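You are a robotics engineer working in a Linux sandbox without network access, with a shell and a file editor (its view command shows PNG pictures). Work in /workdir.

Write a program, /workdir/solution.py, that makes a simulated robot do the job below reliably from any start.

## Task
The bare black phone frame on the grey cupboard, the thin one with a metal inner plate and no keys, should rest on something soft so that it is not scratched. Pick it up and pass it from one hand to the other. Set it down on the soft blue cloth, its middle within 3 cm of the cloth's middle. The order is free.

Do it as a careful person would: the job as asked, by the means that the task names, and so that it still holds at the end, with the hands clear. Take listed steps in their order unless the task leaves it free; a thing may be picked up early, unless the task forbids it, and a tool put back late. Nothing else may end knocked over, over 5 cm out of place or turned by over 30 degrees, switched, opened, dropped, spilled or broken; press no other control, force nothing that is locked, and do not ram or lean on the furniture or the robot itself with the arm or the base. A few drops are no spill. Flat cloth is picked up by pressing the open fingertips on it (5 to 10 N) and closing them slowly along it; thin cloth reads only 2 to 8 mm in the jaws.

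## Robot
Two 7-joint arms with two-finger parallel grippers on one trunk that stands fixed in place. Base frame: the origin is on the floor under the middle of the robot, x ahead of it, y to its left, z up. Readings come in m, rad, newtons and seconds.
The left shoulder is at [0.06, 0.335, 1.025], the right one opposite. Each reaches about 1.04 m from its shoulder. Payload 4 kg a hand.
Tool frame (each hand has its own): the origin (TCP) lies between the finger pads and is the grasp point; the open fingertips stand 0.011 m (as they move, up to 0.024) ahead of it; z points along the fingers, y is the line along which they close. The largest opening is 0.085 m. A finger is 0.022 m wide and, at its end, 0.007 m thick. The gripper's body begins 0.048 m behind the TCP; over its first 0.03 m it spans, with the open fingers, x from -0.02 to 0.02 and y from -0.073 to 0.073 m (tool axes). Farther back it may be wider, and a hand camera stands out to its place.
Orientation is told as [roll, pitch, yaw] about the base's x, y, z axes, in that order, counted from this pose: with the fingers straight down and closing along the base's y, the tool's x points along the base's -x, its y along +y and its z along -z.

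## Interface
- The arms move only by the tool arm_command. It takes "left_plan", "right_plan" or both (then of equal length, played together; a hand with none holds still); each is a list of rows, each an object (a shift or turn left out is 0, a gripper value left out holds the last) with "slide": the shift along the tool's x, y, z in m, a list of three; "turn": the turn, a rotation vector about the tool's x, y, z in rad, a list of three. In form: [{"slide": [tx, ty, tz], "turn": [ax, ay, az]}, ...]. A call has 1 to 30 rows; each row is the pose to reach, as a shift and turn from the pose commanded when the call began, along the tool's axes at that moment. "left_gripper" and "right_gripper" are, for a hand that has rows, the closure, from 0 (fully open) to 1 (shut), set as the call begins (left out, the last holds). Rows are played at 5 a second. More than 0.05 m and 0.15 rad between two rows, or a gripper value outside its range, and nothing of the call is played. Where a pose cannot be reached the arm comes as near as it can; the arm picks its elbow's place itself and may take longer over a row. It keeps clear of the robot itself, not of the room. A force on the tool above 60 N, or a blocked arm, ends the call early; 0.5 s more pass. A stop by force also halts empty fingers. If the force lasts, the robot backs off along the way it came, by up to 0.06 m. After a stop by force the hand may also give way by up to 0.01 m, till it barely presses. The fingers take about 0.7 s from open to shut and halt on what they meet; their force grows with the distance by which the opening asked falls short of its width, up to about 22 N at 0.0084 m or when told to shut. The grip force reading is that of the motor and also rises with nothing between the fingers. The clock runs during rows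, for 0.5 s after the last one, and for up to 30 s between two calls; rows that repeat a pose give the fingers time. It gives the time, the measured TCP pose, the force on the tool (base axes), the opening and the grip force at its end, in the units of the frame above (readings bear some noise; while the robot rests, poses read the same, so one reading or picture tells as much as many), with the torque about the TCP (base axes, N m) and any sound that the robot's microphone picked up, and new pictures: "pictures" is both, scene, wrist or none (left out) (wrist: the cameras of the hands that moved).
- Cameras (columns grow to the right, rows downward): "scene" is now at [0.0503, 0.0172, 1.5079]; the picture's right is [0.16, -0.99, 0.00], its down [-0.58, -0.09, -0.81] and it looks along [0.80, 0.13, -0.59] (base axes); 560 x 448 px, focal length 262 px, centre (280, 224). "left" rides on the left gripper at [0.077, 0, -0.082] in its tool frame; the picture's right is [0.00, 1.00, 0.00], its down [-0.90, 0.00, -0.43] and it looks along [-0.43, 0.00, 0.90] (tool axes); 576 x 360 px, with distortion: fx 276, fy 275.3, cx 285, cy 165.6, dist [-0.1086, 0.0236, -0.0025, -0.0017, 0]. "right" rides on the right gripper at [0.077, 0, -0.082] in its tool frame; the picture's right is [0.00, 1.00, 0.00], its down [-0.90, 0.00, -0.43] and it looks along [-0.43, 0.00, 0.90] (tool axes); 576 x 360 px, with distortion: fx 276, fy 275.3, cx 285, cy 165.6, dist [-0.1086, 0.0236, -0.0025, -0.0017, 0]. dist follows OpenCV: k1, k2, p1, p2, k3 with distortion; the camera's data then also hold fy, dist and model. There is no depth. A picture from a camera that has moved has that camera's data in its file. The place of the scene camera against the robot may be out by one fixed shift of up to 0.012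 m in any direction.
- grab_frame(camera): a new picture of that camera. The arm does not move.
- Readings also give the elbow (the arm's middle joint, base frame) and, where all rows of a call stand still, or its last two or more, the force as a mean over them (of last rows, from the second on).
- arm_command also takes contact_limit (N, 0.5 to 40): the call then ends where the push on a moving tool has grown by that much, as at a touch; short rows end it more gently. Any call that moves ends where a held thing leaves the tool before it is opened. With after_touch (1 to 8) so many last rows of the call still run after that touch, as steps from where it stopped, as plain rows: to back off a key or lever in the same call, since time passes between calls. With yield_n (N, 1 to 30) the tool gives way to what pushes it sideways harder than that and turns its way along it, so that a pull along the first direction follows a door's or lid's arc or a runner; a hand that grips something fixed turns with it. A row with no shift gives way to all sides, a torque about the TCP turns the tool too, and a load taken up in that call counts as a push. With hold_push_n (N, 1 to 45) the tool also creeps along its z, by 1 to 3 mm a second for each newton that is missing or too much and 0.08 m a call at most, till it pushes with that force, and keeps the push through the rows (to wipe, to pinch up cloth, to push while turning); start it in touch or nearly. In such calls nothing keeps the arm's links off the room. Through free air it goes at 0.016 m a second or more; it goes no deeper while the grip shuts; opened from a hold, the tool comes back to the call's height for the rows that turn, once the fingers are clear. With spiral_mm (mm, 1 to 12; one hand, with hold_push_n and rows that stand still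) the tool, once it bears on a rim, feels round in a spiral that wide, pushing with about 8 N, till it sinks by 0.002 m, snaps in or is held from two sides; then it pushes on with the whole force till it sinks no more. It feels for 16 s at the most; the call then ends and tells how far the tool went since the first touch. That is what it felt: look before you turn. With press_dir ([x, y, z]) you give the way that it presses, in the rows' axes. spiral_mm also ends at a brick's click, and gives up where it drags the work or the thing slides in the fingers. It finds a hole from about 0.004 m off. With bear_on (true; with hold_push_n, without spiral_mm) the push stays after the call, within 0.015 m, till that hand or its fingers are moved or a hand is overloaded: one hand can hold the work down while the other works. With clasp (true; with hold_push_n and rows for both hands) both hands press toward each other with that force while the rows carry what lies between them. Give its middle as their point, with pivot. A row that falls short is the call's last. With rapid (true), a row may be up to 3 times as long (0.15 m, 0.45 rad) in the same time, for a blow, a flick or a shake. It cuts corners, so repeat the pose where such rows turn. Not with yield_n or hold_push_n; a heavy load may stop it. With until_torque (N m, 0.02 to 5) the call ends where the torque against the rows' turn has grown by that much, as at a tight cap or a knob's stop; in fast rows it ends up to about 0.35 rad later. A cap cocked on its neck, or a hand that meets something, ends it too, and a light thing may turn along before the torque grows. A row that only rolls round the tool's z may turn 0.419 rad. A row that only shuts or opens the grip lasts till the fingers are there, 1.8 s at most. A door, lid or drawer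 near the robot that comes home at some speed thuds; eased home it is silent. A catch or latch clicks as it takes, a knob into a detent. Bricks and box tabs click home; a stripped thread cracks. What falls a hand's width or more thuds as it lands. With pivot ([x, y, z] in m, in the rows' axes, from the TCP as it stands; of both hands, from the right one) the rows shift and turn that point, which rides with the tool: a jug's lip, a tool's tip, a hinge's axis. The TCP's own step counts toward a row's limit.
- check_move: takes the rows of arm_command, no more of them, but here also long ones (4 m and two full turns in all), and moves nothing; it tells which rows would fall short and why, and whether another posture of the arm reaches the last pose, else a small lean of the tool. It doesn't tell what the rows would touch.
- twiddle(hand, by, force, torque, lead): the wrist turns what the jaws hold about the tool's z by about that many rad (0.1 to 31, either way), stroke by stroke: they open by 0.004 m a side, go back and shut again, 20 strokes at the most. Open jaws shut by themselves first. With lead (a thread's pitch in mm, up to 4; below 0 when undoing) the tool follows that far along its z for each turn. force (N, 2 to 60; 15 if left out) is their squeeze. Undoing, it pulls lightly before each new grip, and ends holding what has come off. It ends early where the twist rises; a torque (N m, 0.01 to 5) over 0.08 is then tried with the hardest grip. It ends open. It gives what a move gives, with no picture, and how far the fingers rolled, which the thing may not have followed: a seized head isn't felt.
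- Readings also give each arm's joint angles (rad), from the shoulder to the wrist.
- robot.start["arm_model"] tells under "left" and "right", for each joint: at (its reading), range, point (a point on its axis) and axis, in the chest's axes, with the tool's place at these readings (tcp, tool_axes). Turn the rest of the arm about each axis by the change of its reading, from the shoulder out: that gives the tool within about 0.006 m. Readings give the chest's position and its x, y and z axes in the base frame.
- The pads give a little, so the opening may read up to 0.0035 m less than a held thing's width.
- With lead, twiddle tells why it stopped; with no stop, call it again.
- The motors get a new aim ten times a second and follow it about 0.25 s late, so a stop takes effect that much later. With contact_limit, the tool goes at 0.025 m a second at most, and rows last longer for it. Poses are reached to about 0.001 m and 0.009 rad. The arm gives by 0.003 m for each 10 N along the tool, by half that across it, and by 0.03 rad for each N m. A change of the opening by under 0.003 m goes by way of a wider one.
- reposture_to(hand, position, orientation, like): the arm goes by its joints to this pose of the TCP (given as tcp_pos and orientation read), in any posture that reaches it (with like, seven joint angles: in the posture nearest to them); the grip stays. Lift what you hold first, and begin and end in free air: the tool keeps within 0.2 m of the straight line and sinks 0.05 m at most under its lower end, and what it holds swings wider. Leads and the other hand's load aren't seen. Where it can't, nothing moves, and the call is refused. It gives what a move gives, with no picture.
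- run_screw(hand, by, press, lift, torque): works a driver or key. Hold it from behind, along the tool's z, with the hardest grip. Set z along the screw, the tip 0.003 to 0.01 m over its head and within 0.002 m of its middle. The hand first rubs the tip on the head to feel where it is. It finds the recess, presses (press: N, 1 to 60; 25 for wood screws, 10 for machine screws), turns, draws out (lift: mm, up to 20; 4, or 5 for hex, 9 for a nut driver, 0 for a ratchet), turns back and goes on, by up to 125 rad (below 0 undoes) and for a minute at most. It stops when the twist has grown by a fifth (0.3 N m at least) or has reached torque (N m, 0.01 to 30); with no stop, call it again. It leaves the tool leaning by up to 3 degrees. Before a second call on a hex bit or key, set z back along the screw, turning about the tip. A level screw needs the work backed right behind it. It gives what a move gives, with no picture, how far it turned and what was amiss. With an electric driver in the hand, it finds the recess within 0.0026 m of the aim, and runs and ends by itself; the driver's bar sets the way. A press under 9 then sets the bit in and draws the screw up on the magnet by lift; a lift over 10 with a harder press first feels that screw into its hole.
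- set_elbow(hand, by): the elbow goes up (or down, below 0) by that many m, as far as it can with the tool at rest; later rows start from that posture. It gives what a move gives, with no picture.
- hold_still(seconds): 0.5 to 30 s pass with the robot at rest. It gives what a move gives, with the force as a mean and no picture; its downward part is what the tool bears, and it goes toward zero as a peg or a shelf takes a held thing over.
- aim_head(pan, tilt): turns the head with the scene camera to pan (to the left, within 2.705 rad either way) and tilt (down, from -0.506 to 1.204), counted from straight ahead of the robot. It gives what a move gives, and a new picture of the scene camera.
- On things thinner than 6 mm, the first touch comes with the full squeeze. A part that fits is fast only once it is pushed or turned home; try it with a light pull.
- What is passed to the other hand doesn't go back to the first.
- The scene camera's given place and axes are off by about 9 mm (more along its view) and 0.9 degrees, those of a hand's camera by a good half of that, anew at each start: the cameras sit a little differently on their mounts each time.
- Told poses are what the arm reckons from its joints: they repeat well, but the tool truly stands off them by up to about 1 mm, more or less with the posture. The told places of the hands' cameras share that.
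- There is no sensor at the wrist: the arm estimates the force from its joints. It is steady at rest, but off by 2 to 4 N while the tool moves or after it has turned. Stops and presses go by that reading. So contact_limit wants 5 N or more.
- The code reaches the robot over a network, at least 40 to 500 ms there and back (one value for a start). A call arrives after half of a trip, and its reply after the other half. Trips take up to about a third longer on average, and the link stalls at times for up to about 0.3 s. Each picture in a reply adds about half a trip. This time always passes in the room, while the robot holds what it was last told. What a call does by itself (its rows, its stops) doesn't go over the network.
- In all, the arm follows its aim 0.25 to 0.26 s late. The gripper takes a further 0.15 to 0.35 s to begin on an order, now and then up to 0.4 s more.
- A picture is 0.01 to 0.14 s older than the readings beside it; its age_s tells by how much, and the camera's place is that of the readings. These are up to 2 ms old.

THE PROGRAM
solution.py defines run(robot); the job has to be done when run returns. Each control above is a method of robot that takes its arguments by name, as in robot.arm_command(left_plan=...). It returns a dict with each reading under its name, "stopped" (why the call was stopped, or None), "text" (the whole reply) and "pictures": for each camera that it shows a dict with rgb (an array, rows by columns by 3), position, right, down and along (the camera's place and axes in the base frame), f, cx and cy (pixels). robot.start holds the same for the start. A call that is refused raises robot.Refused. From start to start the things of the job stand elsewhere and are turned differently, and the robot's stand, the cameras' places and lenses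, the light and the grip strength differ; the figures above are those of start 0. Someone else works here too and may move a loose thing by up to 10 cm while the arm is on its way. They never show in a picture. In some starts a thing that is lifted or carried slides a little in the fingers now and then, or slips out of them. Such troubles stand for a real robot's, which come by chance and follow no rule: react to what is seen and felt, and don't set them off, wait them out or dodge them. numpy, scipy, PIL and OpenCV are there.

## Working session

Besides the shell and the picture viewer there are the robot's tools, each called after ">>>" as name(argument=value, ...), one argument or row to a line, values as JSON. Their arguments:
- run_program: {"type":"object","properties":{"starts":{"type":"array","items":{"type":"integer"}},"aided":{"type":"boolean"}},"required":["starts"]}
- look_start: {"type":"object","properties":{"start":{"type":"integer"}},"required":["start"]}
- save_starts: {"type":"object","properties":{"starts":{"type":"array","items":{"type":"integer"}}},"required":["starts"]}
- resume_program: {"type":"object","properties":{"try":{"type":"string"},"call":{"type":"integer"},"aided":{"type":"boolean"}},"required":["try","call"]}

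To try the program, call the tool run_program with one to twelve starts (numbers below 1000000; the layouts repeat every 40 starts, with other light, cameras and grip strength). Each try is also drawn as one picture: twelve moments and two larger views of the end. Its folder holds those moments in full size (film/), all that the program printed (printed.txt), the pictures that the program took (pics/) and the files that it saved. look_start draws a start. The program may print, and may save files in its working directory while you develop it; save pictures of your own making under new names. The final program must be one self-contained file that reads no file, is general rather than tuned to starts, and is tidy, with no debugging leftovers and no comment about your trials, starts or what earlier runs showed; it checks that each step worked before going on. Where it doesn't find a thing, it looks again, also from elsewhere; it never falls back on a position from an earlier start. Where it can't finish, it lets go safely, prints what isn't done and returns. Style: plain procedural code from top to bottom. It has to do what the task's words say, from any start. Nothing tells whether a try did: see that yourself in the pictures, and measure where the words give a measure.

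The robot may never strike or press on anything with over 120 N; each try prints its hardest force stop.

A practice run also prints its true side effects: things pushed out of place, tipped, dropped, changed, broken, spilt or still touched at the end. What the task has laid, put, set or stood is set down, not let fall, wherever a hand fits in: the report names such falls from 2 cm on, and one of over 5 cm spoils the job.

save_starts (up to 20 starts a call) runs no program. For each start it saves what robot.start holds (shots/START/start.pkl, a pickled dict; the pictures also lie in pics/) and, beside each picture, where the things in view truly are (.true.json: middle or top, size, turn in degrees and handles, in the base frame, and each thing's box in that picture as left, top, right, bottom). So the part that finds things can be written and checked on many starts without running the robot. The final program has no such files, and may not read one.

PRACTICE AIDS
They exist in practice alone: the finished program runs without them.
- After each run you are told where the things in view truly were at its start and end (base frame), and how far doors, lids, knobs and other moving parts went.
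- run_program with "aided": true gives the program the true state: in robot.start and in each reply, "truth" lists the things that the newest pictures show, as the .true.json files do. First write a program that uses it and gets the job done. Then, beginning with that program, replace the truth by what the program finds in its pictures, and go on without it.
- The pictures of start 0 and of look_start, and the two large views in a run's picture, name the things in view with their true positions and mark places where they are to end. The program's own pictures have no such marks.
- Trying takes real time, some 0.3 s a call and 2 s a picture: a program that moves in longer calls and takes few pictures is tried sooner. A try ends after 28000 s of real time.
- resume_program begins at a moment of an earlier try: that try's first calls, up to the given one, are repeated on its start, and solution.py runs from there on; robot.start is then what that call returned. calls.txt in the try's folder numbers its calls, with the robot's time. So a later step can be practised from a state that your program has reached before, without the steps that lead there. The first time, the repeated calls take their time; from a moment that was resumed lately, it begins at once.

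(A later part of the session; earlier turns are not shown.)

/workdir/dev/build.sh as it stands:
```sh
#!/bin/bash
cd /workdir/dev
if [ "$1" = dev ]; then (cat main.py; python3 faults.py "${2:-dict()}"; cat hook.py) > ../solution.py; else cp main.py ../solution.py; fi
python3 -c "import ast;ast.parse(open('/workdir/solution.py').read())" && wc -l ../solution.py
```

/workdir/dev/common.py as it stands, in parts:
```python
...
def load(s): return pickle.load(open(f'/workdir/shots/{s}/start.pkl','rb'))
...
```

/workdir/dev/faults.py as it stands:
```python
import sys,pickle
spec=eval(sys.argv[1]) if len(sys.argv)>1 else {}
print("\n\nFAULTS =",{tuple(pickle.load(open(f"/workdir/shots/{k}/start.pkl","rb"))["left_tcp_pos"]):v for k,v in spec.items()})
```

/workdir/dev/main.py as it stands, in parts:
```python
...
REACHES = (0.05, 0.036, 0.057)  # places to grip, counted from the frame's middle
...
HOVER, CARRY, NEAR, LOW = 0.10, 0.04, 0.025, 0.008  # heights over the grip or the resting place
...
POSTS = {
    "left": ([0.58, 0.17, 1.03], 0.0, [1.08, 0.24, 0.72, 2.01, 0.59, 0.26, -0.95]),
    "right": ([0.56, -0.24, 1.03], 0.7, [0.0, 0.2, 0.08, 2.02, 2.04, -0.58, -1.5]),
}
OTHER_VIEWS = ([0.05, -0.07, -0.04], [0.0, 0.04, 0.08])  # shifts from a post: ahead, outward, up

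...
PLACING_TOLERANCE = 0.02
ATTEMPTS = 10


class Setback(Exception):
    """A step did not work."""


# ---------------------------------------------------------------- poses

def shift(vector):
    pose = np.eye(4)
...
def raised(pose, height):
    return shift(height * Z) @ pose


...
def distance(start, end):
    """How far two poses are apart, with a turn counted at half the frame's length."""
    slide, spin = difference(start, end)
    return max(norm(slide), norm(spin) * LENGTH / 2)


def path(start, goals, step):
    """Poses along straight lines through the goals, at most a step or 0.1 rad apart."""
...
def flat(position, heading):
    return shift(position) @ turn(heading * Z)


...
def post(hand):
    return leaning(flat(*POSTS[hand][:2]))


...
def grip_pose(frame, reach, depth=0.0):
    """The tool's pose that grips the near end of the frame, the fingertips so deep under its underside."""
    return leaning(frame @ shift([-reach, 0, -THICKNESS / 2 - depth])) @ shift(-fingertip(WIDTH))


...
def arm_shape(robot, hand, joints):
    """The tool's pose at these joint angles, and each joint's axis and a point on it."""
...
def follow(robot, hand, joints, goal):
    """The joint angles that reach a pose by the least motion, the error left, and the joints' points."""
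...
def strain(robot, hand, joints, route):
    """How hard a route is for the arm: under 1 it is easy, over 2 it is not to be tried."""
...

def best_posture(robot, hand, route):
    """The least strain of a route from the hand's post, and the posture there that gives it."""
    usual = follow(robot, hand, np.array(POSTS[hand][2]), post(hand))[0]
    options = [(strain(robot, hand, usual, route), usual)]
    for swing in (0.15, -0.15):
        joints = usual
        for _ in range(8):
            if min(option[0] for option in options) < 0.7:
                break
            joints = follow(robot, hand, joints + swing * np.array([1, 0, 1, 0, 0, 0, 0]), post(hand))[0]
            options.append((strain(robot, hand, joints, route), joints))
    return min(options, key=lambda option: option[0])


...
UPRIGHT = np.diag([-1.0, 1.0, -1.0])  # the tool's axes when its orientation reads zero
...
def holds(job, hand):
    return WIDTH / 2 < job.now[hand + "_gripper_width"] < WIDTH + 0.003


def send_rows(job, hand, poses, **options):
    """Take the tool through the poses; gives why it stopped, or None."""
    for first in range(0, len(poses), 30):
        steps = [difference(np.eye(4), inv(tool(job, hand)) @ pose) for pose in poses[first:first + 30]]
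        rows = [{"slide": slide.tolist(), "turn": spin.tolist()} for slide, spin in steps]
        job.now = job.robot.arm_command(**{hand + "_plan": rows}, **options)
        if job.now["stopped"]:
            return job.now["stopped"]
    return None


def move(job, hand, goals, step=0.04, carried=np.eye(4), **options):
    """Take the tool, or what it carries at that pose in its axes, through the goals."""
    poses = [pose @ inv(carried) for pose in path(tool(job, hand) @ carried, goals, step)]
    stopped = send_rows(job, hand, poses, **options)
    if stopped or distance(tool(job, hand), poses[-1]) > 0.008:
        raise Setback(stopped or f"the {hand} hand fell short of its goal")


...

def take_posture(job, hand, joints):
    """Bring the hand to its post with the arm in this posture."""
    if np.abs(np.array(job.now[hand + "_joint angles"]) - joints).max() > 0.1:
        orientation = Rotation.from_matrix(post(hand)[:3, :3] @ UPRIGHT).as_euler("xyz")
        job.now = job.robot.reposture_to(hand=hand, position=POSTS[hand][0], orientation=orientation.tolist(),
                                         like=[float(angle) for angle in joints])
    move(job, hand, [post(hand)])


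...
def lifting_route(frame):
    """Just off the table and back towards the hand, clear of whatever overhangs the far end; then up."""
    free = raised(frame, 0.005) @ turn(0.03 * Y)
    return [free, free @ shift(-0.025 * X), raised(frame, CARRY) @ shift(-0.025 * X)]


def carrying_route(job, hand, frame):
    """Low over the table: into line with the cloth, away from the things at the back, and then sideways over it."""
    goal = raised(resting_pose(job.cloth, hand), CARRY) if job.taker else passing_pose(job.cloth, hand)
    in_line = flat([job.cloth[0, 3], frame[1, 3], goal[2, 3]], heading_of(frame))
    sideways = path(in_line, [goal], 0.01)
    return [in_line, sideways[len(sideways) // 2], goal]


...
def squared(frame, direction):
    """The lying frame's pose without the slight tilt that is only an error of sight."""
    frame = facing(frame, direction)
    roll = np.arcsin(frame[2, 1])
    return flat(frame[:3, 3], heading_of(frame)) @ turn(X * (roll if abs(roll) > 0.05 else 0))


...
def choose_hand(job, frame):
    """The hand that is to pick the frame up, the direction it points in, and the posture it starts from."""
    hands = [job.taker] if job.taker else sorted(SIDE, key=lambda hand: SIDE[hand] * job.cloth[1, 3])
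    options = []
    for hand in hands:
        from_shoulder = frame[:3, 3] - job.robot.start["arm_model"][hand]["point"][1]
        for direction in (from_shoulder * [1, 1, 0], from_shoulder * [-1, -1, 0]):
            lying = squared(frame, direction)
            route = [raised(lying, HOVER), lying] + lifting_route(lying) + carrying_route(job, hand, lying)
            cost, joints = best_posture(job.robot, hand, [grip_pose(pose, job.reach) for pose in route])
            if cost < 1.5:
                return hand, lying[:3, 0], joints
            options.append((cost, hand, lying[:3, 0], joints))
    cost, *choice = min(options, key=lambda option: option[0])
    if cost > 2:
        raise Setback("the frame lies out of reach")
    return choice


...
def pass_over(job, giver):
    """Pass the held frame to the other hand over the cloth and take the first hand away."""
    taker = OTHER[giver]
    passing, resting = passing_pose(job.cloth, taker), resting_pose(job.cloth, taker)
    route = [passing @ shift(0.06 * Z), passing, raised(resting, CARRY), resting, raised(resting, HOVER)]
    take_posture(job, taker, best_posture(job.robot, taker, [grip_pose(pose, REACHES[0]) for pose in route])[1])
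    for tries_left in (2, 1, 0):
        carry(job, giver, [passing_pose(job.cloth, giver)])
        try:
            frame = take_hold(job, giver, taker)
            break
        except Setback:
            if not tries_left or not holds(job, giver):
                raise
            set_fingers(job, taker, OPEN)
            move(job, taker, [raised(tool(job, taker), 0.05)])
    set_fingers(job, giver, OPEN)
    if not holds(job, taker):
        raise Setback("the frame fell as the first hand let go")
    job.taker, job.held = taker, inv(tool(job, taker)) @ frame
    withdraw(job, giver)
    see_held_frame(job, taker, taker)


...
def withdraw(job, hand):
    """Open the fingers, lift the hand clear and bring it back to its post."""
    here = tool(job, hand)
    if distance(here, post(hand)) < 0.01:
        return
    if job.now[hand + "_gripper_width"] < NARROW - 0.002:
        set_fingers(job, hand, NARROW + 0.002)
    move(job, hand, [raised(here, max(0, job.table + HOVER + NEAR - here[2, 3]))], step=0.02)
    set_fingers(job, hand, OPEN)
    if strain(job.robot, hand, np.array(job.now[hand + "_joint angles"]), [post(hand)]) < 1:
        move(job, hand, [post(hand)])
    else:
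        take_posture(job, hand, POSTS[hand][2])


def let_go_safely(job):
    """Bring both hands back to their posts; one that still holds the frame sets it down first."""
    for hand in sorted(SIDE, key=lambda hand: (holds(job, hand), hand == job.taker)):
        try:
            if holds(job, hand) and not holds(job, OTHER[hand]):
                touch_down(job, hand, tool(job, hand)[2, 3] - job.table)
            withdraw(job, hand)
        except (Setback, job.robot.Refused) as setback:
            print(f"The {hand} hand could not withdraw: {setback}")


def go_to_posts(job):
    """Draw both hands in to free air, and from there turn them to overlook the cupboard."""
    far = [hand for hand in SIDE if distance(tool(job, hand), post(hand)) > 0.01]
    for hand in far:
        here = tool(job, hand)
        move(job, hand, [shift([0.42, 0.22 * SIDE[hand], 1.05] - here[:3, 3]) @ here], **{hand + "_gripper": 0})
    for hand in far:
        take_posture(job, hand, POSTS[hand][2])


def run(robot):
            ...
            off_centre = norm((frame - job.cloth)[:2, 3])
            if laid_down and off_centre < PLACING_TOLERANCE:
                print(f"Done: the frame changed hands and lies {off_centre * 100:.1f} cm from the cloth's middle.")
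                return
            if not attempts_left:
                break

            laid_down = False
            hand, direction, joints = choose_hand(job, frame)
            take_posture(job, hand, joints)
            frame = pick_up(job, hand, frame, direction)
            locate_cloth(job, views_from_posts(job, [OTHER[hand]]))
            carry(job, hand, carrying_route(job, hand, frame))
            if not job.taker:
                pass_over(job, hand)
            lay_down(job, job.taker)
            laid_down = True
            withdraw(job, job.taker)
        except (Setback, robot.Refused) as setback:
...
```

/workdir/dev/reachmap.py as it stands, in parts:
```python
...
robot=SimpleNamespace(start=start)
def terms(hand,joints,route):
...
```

```bash
cd /workdir/dev && cat reachmap.py | head -50 && cat > r6.py <<'E'
import os; os.environ['OMP_NUM_THREADS']='1'; os.environ['OPENBLAS_NUM_THREADS']='1'
from reachmap import *
cv2.setNumThreads(1)
def best2(robot,hand,route,n=8,sw=0.15):
    usual=np.array(POSTS[hand][2])
    for pose in path(post(hand),[route[0]],0.04): usual=follow(robot,hand,usual,pose)[0]
    options=[(strain(robot,hand,usual,route),usual,0)]
    for swing in (sw,-sw):
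        joints=usual
        for k in range(n):
            if min(o[0] for o in options)<0.7: break
            joints=follow(robot,hand,joints+swing*np.array([1,0,1,0,0,0,0]),route[0])[0]
            options.append((strain(robot,hand,joints,route),joints,np.sign(swing)*(k+1)))
    return min(options,key=lambda o:o[0])
def cell(a):
    cx,cy,x,y,h,taker=a
    job=SimpleNamespace(robot=robot,cloth=flat([cx,cy,0.805],0),taker=taker,reach=0.05)
    frame=flat([x,y,0.805],np.radians(h)); hand=taker or 'left'
    lying=squared(frame,frame[:3,0])
    route=[grip_pose(p,0.05) for p in [raised(lying, HOVER+NEAR), lying] + lifting_route(lying) + carrying_route(job, hand, lying)]
    c,j,k=best2(robot,hand,route)
    # joint-space sweep from the post
    j0=follow(robot,hand,np.array(POSTS[hand][2]),post(hand))[0]
    sh=[arm_shape(robot,hand,j0+s*(j-j0)) for s in np.linspace(0,1,11)]
    tcp=np.array([s[0][:3,3] for s in sh]); el=np.array([s[2][3] for s in sh])
    return '%s %4.1f%s k%+d j%s tcp x<%.2f y %.2f..%.2f z>%.2f elbow y %.2f..%.2f'%(np.round(a[:5],2).tolist(),min(c,99),'ejoilr'[terms(hand,j,route).argmax()],k,np.round(j,1).tolist(),tcp[:,0].max(),tcp[:,1].min(),tcp[:,1].max(),tcp[:,2].min(),el[:,1].min(),el[:,1].max())
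if __name__=='__main__':
    cases=[(cx,cy,cx-0.02*s,cy+(1-s)*0.2,-90*s) for cx,cy in [(0.674,-0.073),(0.774,-0.073),(0.674,-0.173),(0.724,-0.173),(0.774,-0.173)] for s in (0.4,0.55,0.7,0.85,1)]
    with Pool(2) as p:
        for o in p.map(cell,[c+(None,) for c in cases]): print(o)
E
time python3 r6.py
```

```text
import sys,pickle,numpy as np
from multiprocessing import Pool
from main import *
import main
start=pickle.load(open('/workdir/shots/37/start.pkl','rb'))
robot=SimpleNamespace(start=start)
def terms(hand,joints,route):
    low, high = np.transpose(robot.start["arm_model"][hand]["range"]); W=np.full(6,-9.)
    for pose in path(arm_shape(robot, hand, joints)[0], route, 0.04):
        joints, error, points = follow(robot, hand, joints, pose)
        shoulder, elbow, wrist = points[[1, 3, 5]]
        outward = SIDE[hand] * np.cross(Z, wrist - shoulder)
        room = norm(np.linspace(wrist, pose[:3, 3], 4) - POSTS[OTHER[hand]][0], axis=1).min()
        W=np.maximum(W,[error / 0.002, 2 - np.minimum(joints - low, high - joints).min() / 0.15,(elbow - shoulder) @ outward / norm(outward) / 0.06, (0.05 - SIDE[hand] * elbow[1]) / 0.12,(wrist[2] + 0.06 - elbow[2]) / 0.06, (0.27 - room) / 0.1])
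    return W
def cell(a):
    cx,cy,x,y,h,taker=a
    job=SimpleNamespace(robot=robot,cloth=flat([cx,cy,0.805],0),taker=taker,reach=0.05)
    frame=flat([x,y,0.805],np.radians(h)); out=[]
    for hand in ([taker] if taker else SIDE):
        for d in (1,-1):
            lying=squared(frame,frame[:3,0]*d)
            route=[grip_pose(p,0.05) for p in [raised(lying, HOVER), lying] + lifting_route(lying) + carrying_route(job, hand, lying)]
            c,j=best_posture(robot,hand,route); out.append((c,hand[0]+('+' if d>0 else '-')+'ejoilr'[terms(hand,j,route).argmax()]))
    c,n=min(out); return '%4.1f%s'%(min(c,99),n)
if __name__=='__main__':
    with Pool() as p:
        for cx,cy in eval(sys.argv[1]):
            hs=[15,0,-15,-30,-45,-60,-75,-90,-105]
            print('cloth',cx,cy,hs)
            for y in np.arange(cy-0.03,cy+0.2,0.04):
                print('%6.3f'%y,*p.map(cell,[(cx,cy,cx,y,h,eval(sys.argv[2])) for h in hs]))
[0.67, -0.07, 0.67, 0.05, -36.0]  1.9o k+8 j[-0.0, 0.5, -0.5, 1.9, 0.7, -0.0, -0.4] tcp x<0.62 y 0.08..0.17 z>0.94 elbow y 0.24..0.34
[0.67, -0.07, 0.66, 0.02, -49.5]  3.6o k+8 j[-0.3, 0.7, -0.8, 1.8, 0.4, 0.2, 0.3] tcp x<0.63 y 0.06..0.17 z>0.90 elbow y 0.23..0.41
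[0.67, -0.07, 0.66, -0.01, -63.0]  3.3o k+8 j[-0.3, 0.8, -1.0, 1.6, 0.2, 0.4, 0.7] tcp x<0.64 y 0.04..0.17 z>0.87 elbow y 0.23..0.44
[0.67, -0.07, 0.66, -0.04, -76.5]  3.0o k+8 j[-0.3, 0.9, -0.9, 1.4, 0.1, 0.6, 1.1] tcp x<0.64 y 0.01..0.17 z>0.87 elbow y 0.22..0.43
[0.67, -0.07, 0.65, -0.07, -90.0]  2.8o k+8 j[-0.1, 1.0, -0.8, 1.1, -0.1, 0.9, 1.3] tcp x<0.65 y -0.02..0.17 z>0.87 elbow y 0.21..0.38
[0.77, -0.07, 0.77, 0.05, -36.0]  3.0o k+8 j[-0.1, 0.7, -0.5, 1.6, 0.2, 0.2, 0.2] tcp x<0.72 y 0.08..0.17 z>0.93 elbow y 0.23..0.35
[0.77, -0.07, 0.76, 0.02, -49.5]  2.7o k+8 j[-0.2, 0.8, -0.7, 1.4, 0.1, 0.4, 0.6] tcp x<0.73 y 0.05..0.17 z>0.91 elbow y 0.22..0.39
[0.77, -0.07, 0.76, -0.01, -63.0]  2.3o k+8 j[-0.2, 0.9, -0.8, 1.2, -0.0, 0.6, 1.0] tcp x<0.74 y 0.03..0.17 z>0.89 elbow y 0.21..0.40
[0.77, -0.07, 0.76, -0.04, -76.5]  2.0o k+8 j[-0.1, 1.1, -0.7, 0.9, -0.1, 0.9, 1.2] tcp x<0.74 y -0.00..0.17 z>0.89 elbow y 0.20..0.37
[0.77, -0.07, 0.75, -0.07, -90.0]  1.8o k+8 j[0.1, 1.2, -0.6, 0.4, -0.2, 1.4, 1.3] tcp x<0.75 y -0.05..0.17 z>0.91 elbow y 0.17..0.30
[0.67, -0.17, 0.67, -0.05, -36.0]  1.2o k-8 j[0.4, 0.6, -0.2, 1.8, 0.7, 0.0, -0.5] tcp x<0.62 y -0.02..0.17 z>0.95 elbow y 0.22..0.25
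[0.67, -0.17, 0.66, -0.08, -49.5]  3.2o k+8 j[0.1, 0.7, -0.6, 1.7, 0.4, 0.1, 0.1] tcp x<0.63 y -0.04..0.17 z>0.93 elbow y 0.23..0.32
[0.67, -0.17, 0.66, -0.11, -63.0]  2.9o k+8 j[-0.0, 0.8, -0.8, 1.5, 0.2, 0.3, 0.6] tcp x<0.64 y -0.06..0.17 z>0.90 elbow y 0.22..0.35
[0.67, -0.17, 0.66, -0.14, -76.5]  2.6o k+8 j[-0.0, 0.9, -0.8, 1.3, 0.0, 0.6, 0.9] tcp x<0.64 y -0.09..0.17 z>0.88 elbow y 0.21..0.34
[0.67, -0.17, 0.65, -0.17, -90.0]  2.4o k+8 j[0.1, 1.1, -0.8, 1.0, -0.1, 0.9, 1.2] tcp x<0.65 y -0.12..0.17 z>0.89 elbow y 0.19..0.30
[0.72, -0.17, 0.72, -0.05, -36.0]  3.1o k+8 j[0.3, 0.6, -0.3, 1.6, 0.3, 0.1, -0.1] tcp x<0.67 y -0.02..0.17 z>0.95 elbow y 0.22..0.26
[0.72, -0.17, 0.71, -0.08, -49.5]  2.7o k+8 j[0.1, 0.8, -0.6, 1.5, 0.2, 0.2, 0.3] tcp x<0.68 y -0.04..0.17 z>0.93 elbow y 0.22..0.32
[0.72, -0.17, 0.71, -0.11, -63.0]  2.5o k+8 j[0.0, 0.9, -0.7, 1.3, 0.1, 0.4, 0.7] tcp x<0.69 y -0.06..0.17 z>0.90 elbow y 0.21..0.34
[0.72, -0.17, 0.71, -0.14, -76.5]  2.2o k+8 j[0.1, 1.0, -0.7, 1.1, -0.1, 0.7, 1.0] tcp x<0.69 y -0.09..0.17 z>0.90 elbow y 0.20..0.32
[0.72, -0.17, 0.7, -0.17, -90.0]  1.9o k+8 j[0.2, 1.2, -0.6, 0.6, -0.2, 1.1, 1.2] tcp x<0.70 y -0.12..0.17 z>0.90 elbow y 0.17..0.27
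[0.77, -0.17, 0.77, -0.05, -36.0]  2.5o k+8 j[0.3, 0.7, -0.3, 1.5, 0.1, 0.2, 0.1] tcp x<0.72 y -0.02..0.17 z>0.95 elbow y 0.21..0.26
[0.77, -0.17, 0.76, -0.08, -49.5]  2.2o k+8 j[0.1, 0.8, -0.5, 1.3, 0.0, 0.3, 0.5] tcp x<0.73 y -0.04..0.17 z>0.93 elbow y 0.21..0.31
[0.77, -0.17, 0.76, -0.11, -63.0]  1.9o k+8 j[0.1, 1.0, -0.6, 1.1, -0.1, 0.6, 0.9] tcp x<0.74 y -0.06..0.17 z>0.91 elbow y 0.20..0.31
[0.77, -0.17, 0.76, -0.14, -76.5]  1.6o k+8 j[0.1, 1.1, -0.6, 0.8, -0.2, 0.9, 1.1] tcp x<0.74 y -0.09..0.17 z>0.91 elbow y 0.18..0.29
[0.77, -0.17, 0.75, -0.17, -90.0]  8.3e k+6 j[0.3, 1.4, -0.9, 0.1, 0.1, 1.4, 1.2] tcp x<0.75 y -0.17..0.17 z>0.94 elbow y 0.14..0.24
real	0m4.798s
user	0m8.594s
sys	0m0.048s
```

```bash
cd /workdir/dev && sed -i 's/n=8,sw=0.15/n=30,sw=0.2/' r6.py && time python3 r6.py; python3 -c "
import pickle,numpy as np
s=pickle.load(open('/workdir/shots/37/start.pkl','rb')); m=s['arm_model']['left']; print(np.round(m['range'],2).tolist()); print(np.round(m['axis'],2).tolist()); print(np.round(m['point'],3).tolist())"
```

```text
[0.67, -0.07, 0.67, 0.05, -36.0]  1.2o k+30 j[-0.0, 0.5, -0.5, 1.9, 0.9, -0.0, -0.6] tcp x<0.62 y 0.08..0.17 z>0.94 elbow y 0.24..0.34
[0.67, -0.07, 0.66, 0.02, -49.5]  2.7o k+29 j[-0.2, 0.6, -0.6, 1.8, -0.5, 0.2, 1.1] tcp x<0.63 y 0.06..0.17 z>0.91 elbow y 0.23..0.38
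[0.67, -0.07, 0.66, -0.01, -63.0]  0.6o k+22 j[0.2, 0.6, 0.0, 1.6, -1.1, 0.7, 1.8] tcp x<0.64 y 0.04..0.17 z>0.92 elbow y 0.23..0.28
[0.67, -0.07, 0.66, -0.04, -76.5]  0.3o k+17 j[0.3, 0.7, 0.1, 1.4, -1.1, 0.9, 1.8] tcp x<0.64 y 0.01..0.18 z>0.91 elbow y 0.21..0.26
[0.67, -0.07, 0.65, -0.07, -90.0]  0.3o k+14 j[0.3, 0.9, 0.1, 1.1, -1.0, 1.2, 1.8] tcp x<0.65 y -0.02..0.18 z>0.91 elbow y 0.20..0.25
[0.77, -0.07, 0.77, 0.05, -36.0]  0.1e k+30 j[0.4, 0.7, 0.3, 1.6, -1.3, 0.4, 1.5] tcp x<0.72 y 0.08..0.17 z>0.94 elbow y 0.21..0.24
[0.77, -0.07, 0.76, 0.02, -49.5]  0.1o k+20 j[0.3, 0.7, 0.2, 1.5, -1.2, 0.6, 1.5] tcp x<0.73 y 0.06..0.17 z>0.93 elbow y 0.21..0.25
[0.77, -0.07, 0.76, -0.01, -63.0]  0.6o k+14 j[0.1, 0.8, -0.1, 1.2, -0.9, 0.8, 1.5] tcp x<0.74 y 0.04..0.17 z>0.92 elbow y 0.21..0.29
[0.77, -0.07, 0.76, -0.04, -76.5]  0.5o k+12 j[0.2, 1.0, -0.0, 0.9, -0.8, 1.1, 1.5] tcp x<0.74 y 0.01..0.17 z>0.92 elbow y 0.19..0.28
[0.77, -0.07, 0.75, -0.07, -90.0]  0.8l k+12 j[0.2, 1.2, 0.1, 0.4, -0.9, 1.4, 1.5] tcp x<0.75 y -0.02..0.17 z>0.92 elbow y 0.17..0.26
[0.67, -0.17, 0.67, -0.05, -36.0]  0.7o k-12 j[0.4, 0.6, -0.2, 1.8, 0.7, 0.0, -0.6] tcp x<0.62 y -0.02..0.17 z>0.95 elbow y 0.22..0.25
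[0.67, -0.17, 0.66, -0.08, -49.5]  2.2o k+30 j[0.2, 0.6, -0.4, 1.7, -0.6, 0.2, 1.0] tcp x<0.63 y -0.04..0.17 z>0.94 elbow y 0.22..0.28
[0.67, -0.17, 0.66, -0.11, -63.0]  0.6r k+22 j[0.5, 0.7, 0.1, 1.5, -1.2, 0.6, 1.6] tcp x<0.64 y -0.06..0.17 z>0.93 elbow y 0.20..0.24
[0.67, -0.17, 0.66, -0.14, -76.5]  0.8r k+16 j[0.4, 0.8, 0.1, 1.3, -1.0, 0.8, 1.6] tcp x<0.64 y -0.09..0.17 z>0.92 elbow y 0.19..0.24
[0.67, -0.17, 0.65, -0.17, -90.0]  1.0r k+13 j[0.4, 0.9, 0.0, 1.0, -0.9, 1.1, 1.6] tcp x<0.65 y -0.12..0.17 z>0.92 elbow y 0.17..0.24
[0.72, -0.17, 0.72, -0.05, -36.0]  1.2o k-8 j[0.2, 0.7, -0.4, 1.6, 0.9, 0.2, -0.6] tcp x<0.67 y -0.02..0.17 z>0.94 elbow y 0.22..0.28
[0.72, -0.17, 0.71, -0.08, -49.5]  0.5o k+25 j[0.5, 0.7, 0.2, 1.5, -1.2, 0.5, 1.4] tcp x<0.68 y -0.04..0.17 z>0.94 elbow y 0.19..0.24
[0.72, -0.17, 0.71, -0.11, -63.0]  0.5o k+17 j[0.4, 0.8, 0.1, 1.3, -1.0, 0.7, 1.5] tcp x<0.69 y -0.06..0.17 z>0.93 elbow y 0.20..0.24
[0.72, -0.17, 0.71, -0.14, -76.5]  0.6o k+13 j[0.3, 0.9, -0.0, 1.1, -0.8, 0.9, 1.5] tcp x<0.69 y -0.09..0.17 z>0.92 elbow y 0.19..0.24
[0.72, -0.17, 0.7, -0.17, -90.0]  0.7o k+11 j[0.3, 1.1, -0.1, 0.6, -0.7, 1.2, 1.4] tcp x<0.70 y -0.12..0.17 z>0.92 elbow y 0.17..0.24
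[0.77, -0.17, 0.77, -0.05, -36.0]  0.6o k+25 j[0.7, 0.7, 0.4, 1.5, -1.2, 0.4, 1.2] tcp x<0.72 y -0.02..0.17 z>0.95 elbow y 0.16..0.24
[0.77, -0.17, 0.76, -0.08, -49.5]  0.5o k+18 j[0.5, 0.8, 0.2, 1.3, -1.0, 0.5, 1.3] tcp x<0.73 y -0.04..0.17 z>0.94 elbow y 0.19..0.24
[0.77, -0.17, 0.76, -0.11, -63.0]  0.6o k+13 j[0.3, 0.9, -0.0, 1.1, -0.8, 0.7, 1.3] tcp x<0.74 y -0.06..0.17 z>0.93 elbow y 0.19..0.24
[0.77, -0.17, 0.76, -0.14, -76.5]  0.5o k+11 j[0.3, 1.0, -0.1, 0.8, -0.7, 1.0, 1.3] tcp x<0.74 y -0.09..0.17 z>0.92 elbow y 0.17..0.24
[0.77, -0.17, 0.75, -0.17, -90.0]  8.2e k-27 j[0.4, 1.4, -3.9, 0.2, 3.2, 1.6, 1.2] tcp x<0.79 y -0.42..0.17 z>0.94 elbow y 0.13..0.24
[[-3.05, 3.05], [-2.2, 2.2], [-3.05, 3.05], [0.03, 2.53], [-3.05, 3.05], [-2.04, 2.04], [-3.05, 3.05]]
[[0.0, 0.0, -1.0], [-0.48, 0.88, 0.0], [0.3, 0.16, 0.94], [0.34, 0.9, -0.26], [0.92, -0.37, -0.1], [0.38, 0.93, 0.0], [0.0, 0.0, -1.0]]
[[0.06, 0.33, -0.128], [0.057, 0.335, 0.0], [0.117, 0.375, 0.198], [0.178, 0.404, 0.397], [0.368, 0.32, 0.378], [0.466, 0.28, 0.368], [0.466, 0.28, 0.201]]
real	0m8.398s
user	0m15.349s
sys	0m0.085s
```

```bash
cd /workdir && python3 - <<'E'
import glob,pickle,collections,re
C=collections.defaultdict(list)
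for f in sorted(glob.glob('runs/*/log.pkl')):
    try: log=pickle.load(open(f,'rb'))
    except Exception as e: continue
    for t,n,r in log:
        if r.get('stopped'):
            C[re.sub(r'[\d.]+','#',r['stopped'])].append((f.split('/')[1],t,r['left_gripper_width'],r['right_gripper_width']))
for k,v in C.items(): print(len(v),repr(k),v[:4])
log=pickle.load(open('runs/015_start30/log.pkl','rb'))
for t,n,r in log:
    if 'take_hold' in t and 'clock' in r: print(t,r['left_joint angles'],r['right_joint angles'])
E
```

```text
Traceback (most recent call last):
  File "<stdin>", line 6, in <module>
ValueError: not enough values to unpack (expected 3, got 2)
```

```bash
cd /workdir && python3 - <<'E'
import glob,pickle,collections,re
C=collections.defaultdict(list)
for f in sorted(glob.glob('runs/*/log.pkl')):
    try: log=pickle.load(open(f,'rb'))
    except Exception as e: continue
    for e in log:
        r=e[-1]; t=e[0]
        if isinstance(r,dict) and r.get('stopped'):
            C[re.sub(r'[\d.]+','#',r['stopped'])].append((f.split('/')[1],t,r['left_gripper_width'],r['right_gripper_width']))
for k,v in C.items(): print(len(v),repr(k),v[:6])
log=pickle.load(open('runs/015_start30/log.pkl','rb'))
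for t,n,r in log:
    if 'take_hold' in t and 'clock' in r: print(t,r['left_joint angles'],r['right_joint angles'])
E
```

```text
77 "stopped in row # (left hand): the force on the tool changed by as much as was asked; the commanded pose now lies on the row's line, as far along as the tool got" [('004_start0', 'touch', 0.0757, 0.0851), ('005_start0', 'touch', 0.0775, 0.0851), ('007_start0', 'touch', 0.0773, 0.0851), ('007_start0', 'touch', 0.0773, 0.0851), ('007_start1', 'touch', 0.0772, 0.0851), ('007_start2', 'touch', 0.0772, 0.0851)]
9 'stopped in row # (left hand): the held thing left the tool; the commanded pose is now the measured one' [('004_start0', 'lift', 0.0, 0.0851), ('005_start0', 'lift', 0.0, 0.0851), ('007_start0', 'carry', 0.0, 0.0851), ('008_start36', 'lift', 0.0, 0.0851), ('010_start5', 'carry>move', 0.0, 0.0853), ('011_start14', 'pick_up>move', 0.0, 0.0851)]
2 'stopped in row # (right hand): the arm was blocked (upper arm on something outside); the commanded pose is now the measured one' [('004_start0', 'rpre', 0.0, 0.0851), ('004_start0', 'rin', 0.0, 0.0851)]
1 'stopped in row # (right hand): the arm was blocked; the commanded pose is now the measured one' [('004_start0', 'rnear', 0.0, 0.0851)]
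54 "stopped in row # (right hand): the force on the tool changed by as much as was asked; the commanded pose now lies on the row's line, as far along as the tool got" [('004_start0', 'down', 0.0851, 0.0), ('007_start0', 'down', 0.0851, 0.0681), ('007_start1', 'down', 0.0851, 0.068), ('007_start2', 'down', 0.0848, 0.068), ('008_start20', 'down', 0.0853, 0.068), ('008_start31', 'down', 0.0848, 0.0681)]
1 'stopped in row # (right hand): the held thing left the tool; the commanded pose is now the measured one' [('008_start5', 'rclose', 0.068, 0.0)]
12 'injected drop' [('013_start28', 'pass_over>carry>move', 0.0, 0.0851), ('013_start34', 'lay_down>carry>move', 0.0853, 0.0), ('013_start35', 'carry>move', 0.0, 0.0851), ('013_start37', 'carry>move', 0.0, 0.0851), ('013_start38', 'carry>move', 0.0, 0.0851), ('014_start13', 'lay_down>carry>move', 0.0851, 0.0)]
6 'stopped in row # (left hand): the arm was blocked; the commanded pose is now the measured one' [('015_start16', 'pick_up>line_up>move', 0.0853, 0.0853), ('015_start16', 'pick_up>line_up>move', 0.0847, 0.0853), ('015_start16', 'pick_up>line_up>move', 0.0847, 0.0853), ('015_start16', 'pick_up>line_up>move', 0.0853, 0.0853), ('015_start16', 'pick_up>line_up>move', 0.0847, 0.0853), ('015_start16', 'pick_up>line_up>move', 0.0847, 0.0853)]
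3 'stopped in row # (left hand): the arm was blocked (upper arm on something outside); the commanded pose is now the measured one' [('015_start16', 'pick_up>line_up>move', 0.0847, 0.0853), ('015_start16', 'pick_up>line_up>move', 0.0853, 0.0853), ('015_start16', 'pick_up>line_up>move', 0.0853, 0.0853)]
pass_over>take_hold>move [0.414, 1.164, 0.274, 0.923, 1.749, -0.979, -0.976] [-0.176, 0.942, 0.028, 1.124, 2.199, -1.19, -0.813]
pass_over>take_hold>move [0.414, 1.164, 0.274, 0.923, 1.747, -0.979, -0.976] [-0.18, 1.018, 0.023, 1.087, 2.176, -1.162, -0.763]
pass_over>take_hold>move [0.414, 1.164, 0.274, 0.923, 1.747, -0.979, -0.976] [-0.178, 1.073, 0.023, 1.047, 2.169, -1.164, -0.754]
pass_over>take_hold>set_fingers [0.414, 1.161, 0.272, 0.93, 1.745, -0.974, -0.965] [-0.178, 1.07, 0.021, 1.054, 2.168, -1.159, -0.745]
```

```bash
cd /workdir/dev && cp main.py main_v1.py && python3 - <<'E'
s=open('main.py').read()
def rep(a,b):
    global s
    assert s.count(a)==1,(s.count(a),a)
    s=s.replace(a,b)
rep('''OTHER_VIEWS = (''','''# The posture of an arm whose hand points across the cupboard, towards the other hand.
ACROSS = {"left": [0.4, 0.9, 0.2, 1.2, 1.9, -0.9, -1.1], "right": [-0.2, 0.9, 0.0, 1.1, 2.2, -1.2, -0.8]}
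OTHER_VIEWS = (''')
rep('''ATTEMPTS = 10
''','''ATTEMPTS = 10
HARMLESS_STOPS = ("as much as was asked", "left the tool")  # a light touch, a lost hold
''')
rep('''    """A step did not work."""
''','''    """A step did not work."""


class Knock(Setback):
    """An arm ran into something; that is not to be tried again."""
''')
rep('''def best_posture(robot, hand, route):
    """The least strain of a route from the hand's post, and the posture there that gives it."""
    usual = follow(robot, hand, np.array(POSTS[hand][2]), post(hand))[0]
''','''def best_posture(robot, hand, start, like, route):
    """The least strain of a route from a starting pose, and the posture there, near a given one, that gives it."""
    usual = follow(robot, hand, np.array(like), start)[0]
''')
rep('''np.array([1, 0, 1, 0, 0, 0, 0]), post(hand))[0]''','''np.array([1, 0, 1, 0, 0, 0, 0]), start)[0]''')
rep('''def send_rows(job, hand, poses, **options):
    """Take the tool through the poses; gives why it stopped, or None."""
''','''def take_in(job, reply):
    """Keep the readings that a motion ended with; gives why it stopped, or None."""
    job.now, stopped = reply, reply["stopped"]
    if stopped and not any(words in stopped for words in HARMLESS_STOPS):
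        raise Knock(stopped)
    return stopped


def send_rows(job, hand, poses, **options):
    """Take the tool through the poses; gives why it stopped, or None."""
''')
rep('''        job.now = job.robot.arm_command(**{hand + "_plan": rows}, **options)
        if job.now["stopped"]:
            return job.now["stopped"]
''','''        if take_in(job, job.robot.arm_command(**{hand + "_plan": rows}, **options)):
            return job.now["stopped"]
''')
rep('''def take_posture(job, hand, joints):
    """Bring the hand to its post with the arm in this posture."""
    if np.abs(np.array(job.now[hand + "_joint angles"]) - joints).max() > 0.1:
        orientation = Rotation.from_matrix(post(hand)[:3, :3] @ UPRIGHT).as_euler("xyz")
        job.now = job.robot.reposture_to(hand=hand, position=POSTS[hand][0], orientation=orientation.tolist(),
                                         like=[float(angle) for angle in joints])
    move(job, hand, [post(hand)])
''','''def take_posture(job, hand, pose, joints):
    """Bring the hand to a pose in free air with the arm in this posture."""
    if np.abs(np.array(job.now[hand + "_joint angles"]) - joints).max() > 0.1:
        orientation = Rotation.from_matrix(pose[:3, :3] @ UPRIGHT).as_euler("xyz")
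        if take_in(job, job.robot.reposture_to(hand=hand, position=pose[:3, 3].tolist(),
                                               orientation=orientation.tolist(), like=list(map(float, joints)))):
            raise Setback(job.now["stopped"])
    move(job, hand, [pose])
''')
rep('''    """The hand that is to pick the frame up, the direction it points in, and the posture it starts from."""''',
    '''    """The hand that is to pick the frame up, the direction it points in, and the pose and posture it starts from."""''')
rep('''            cost, joints = best_posture(job.robot, hand, [grip_pose(pose, job.reach) for pose in route])
            if cost < 1.5:
                return hand, lying[:3, 0], joints
            options.append((cost, hand, lying[:3, 0], joints))
''','''            route = [grip_pose(pose, job.reach) for pose in route]
            for start, like in ((post(hand), POSTS[hand][2]), (raised(route[0], 0.06), ACROSS[hand])):
                cost, joints = best_posture(job.robot, hand, start, like, route)
                if cost < 1.5:
                    return hand, lying[:3, 0], start, joints
                options.append((cost, hand, lying[:3, 0], start, joints))
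''')
rep('''    take_posture(job, taker, best_posture(job.robot, taker, [grip_pose(pose, REACHES[0]) for pose in route])[1])
''','''    route = [grip_pose(pose, REACHES[0]) for pose in route]
    take_posture(job, taker, post(taker), best_posture(job.robot, taker, post(taker), POSTS[taker][2], route)[1])
''')
rep('''        except Setback:
            if not tries_left or not holds(job, giver):
''','''        except Setback as setback:
            if not tries_left or not holds(job, giver) or isinstance(setback, Knock):
''')
rep('''    else:
        take_posture(job, hand, POSTS[hand][2])
''','''    else:
        take_posture(job, hand, post(hand), POSTS[hand][2])
''')
rep('''    for hand in far:
        take_posture(job, hand, POSTS[hand][2])
''','''    for hand in far:
        take_posture(job, hand, post(hand), POSTS[hand][2])
''')
rep('''            hand, direction, joints = choose_hand(job, frame)
            take_posture(job, hand, joints)
''','''            hand, direction, start, joints = choose_hand(job, frame)
            take_posture(job, hand, start, joints)
''')
rep('''            let_go_safely(job)
    if not job.taker:''','''            let_go_safely(job)
            if isinstance(setback, Knock):
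                break
    if not job.taker:''')
open('main.py','w').write(s)
E
cat > r7.py <<'E'
import os; os.environ['OMP_NUM_THREADS']='1'; os.environ['OPENBLAS_NUM_THREADS']='1'
from reachmap import *
cv2.setNumThreads(1)
def cell(a):
    cx,cy,x,y,h,taker=a
    job=SimpleNamespace(robot=robot,cloth=flat([cx,cy,0.805],0),taker=taker,reach=0.05)
    frame=flat([x,y,0.805],np.radians(h))
    try: hand,d,st,j=choose_hand(job,frame)
    except Setback: return '   ----   '
    lying=squared(frame,d)
    route=[grip_pose(p,0.05) for p in [raised(lying, HOVER), lying] + lifting_route(lying) + carrying_route(job, hand, lying)]
    c=strain(robot,hand,j,route); across=distance(st,post(hand))>0.001
    j0=follow(robot,hand,np.array(POSTS[hand][2]),post(hand))[0]
    sh=[arm_shape(robot,hand,j0+s*(j-j0)) for s in np.linspace(0,1,11)]
    tcp=np.array([s[0][:3,3] for s in sh]); el=np.array([s[2][3] for s in sh])
    bad=tcp[:,2].min()<0.93 or np.abs(el[:,1]).max()>0.33 or tcp[:,0].max()>0.8
    return '%s%s%4.1f%s%s  '%(hand[0],'X' if across else 'p',c,'ejoilr'[terms(hand,j,route).argmax()],'!' if bad else ' ')
if __name__=='__main__':
    with Pool(2) as p:
        for cx,cy in [(0.674,-0.073),(0.724,-0.123),(0.774,-0.073),(0.674,-0.173),(0.724,-0.173),(0.774,-0.173)]:
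            cases=[(cx,cy,cx-0.02*min(s,1),cy+max(1-s,0)*0.2,-90*s,None) for s in (0.1,0.25,0.4,0.55,0.7,0.85,0.95,1,1.05,1.15)]
            print(cx,cy,*p.map(cell,cases))
E
time python3 r7.py
```

```text
0.674 -0.073 lp 0.0e    lp 0.0e    lp 0.6o    lp 0.9o    lX 0.1e    lX 0.0e    lX 0.1r    lX 0.2r    lX 0.2r    lX 0.1e   
0.724 -0.123 lp 0.0e    lp 0.6o    lp 0.3o    lX 0.0e    lX 0.1e    lX 0.2r    lX 0.3r    lX 0.3r    lX 0.4l    rp 0.3o!  
0.774 -0.073 lp 0.5o    lp 0.5o    lX 0.1e    lX 0.0e    lX 0.1e    lX 0.0e    lX 0.3l    lX 0.9l    rp 0.3o!   rp 0.3o!  
0.674 -0.173 lp 0.4r    lp 0.4r    lp 0.4r    lp 1.1o    lX 0.6r    lX 0.8r    lX 0.9r    lX 1.0r    lX 1.0r    lX 0.9r   
0.724 -0.173 lp 0.2r    lp 0.2r    lp 0.9o    lX 0.3r    lX 0.4r    lX 0.5r    lX 0.6r    lX 0.7r    lX 0.8l    rp 0.2o!  
0.774 -0.173 lp 0.7o    lp 0.5o    lX 0.1e    lX 0.0e    lX 0.1e    lX 0.2r    lX 1.0l    rp 0.4l!   rp 0.2o!   rp 0.1o!  
real	0m33.573s
user	0m48.181s
sys	0m0.063s
```

```bash
cd /workdir && dev/build.sh dev '{16:[("pass_over>take_hold>move",3,0)], 13:[("pass_over>carry>move",1,0)], 37:[("carry>move",3,0.5)], 39:[("carry>move",2,0.7)], 36:[("pass_over>take_hold>move",1,0)], 28:[("carry>move",3,0.2)]}'
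```

```text
762 ../solution.py
```

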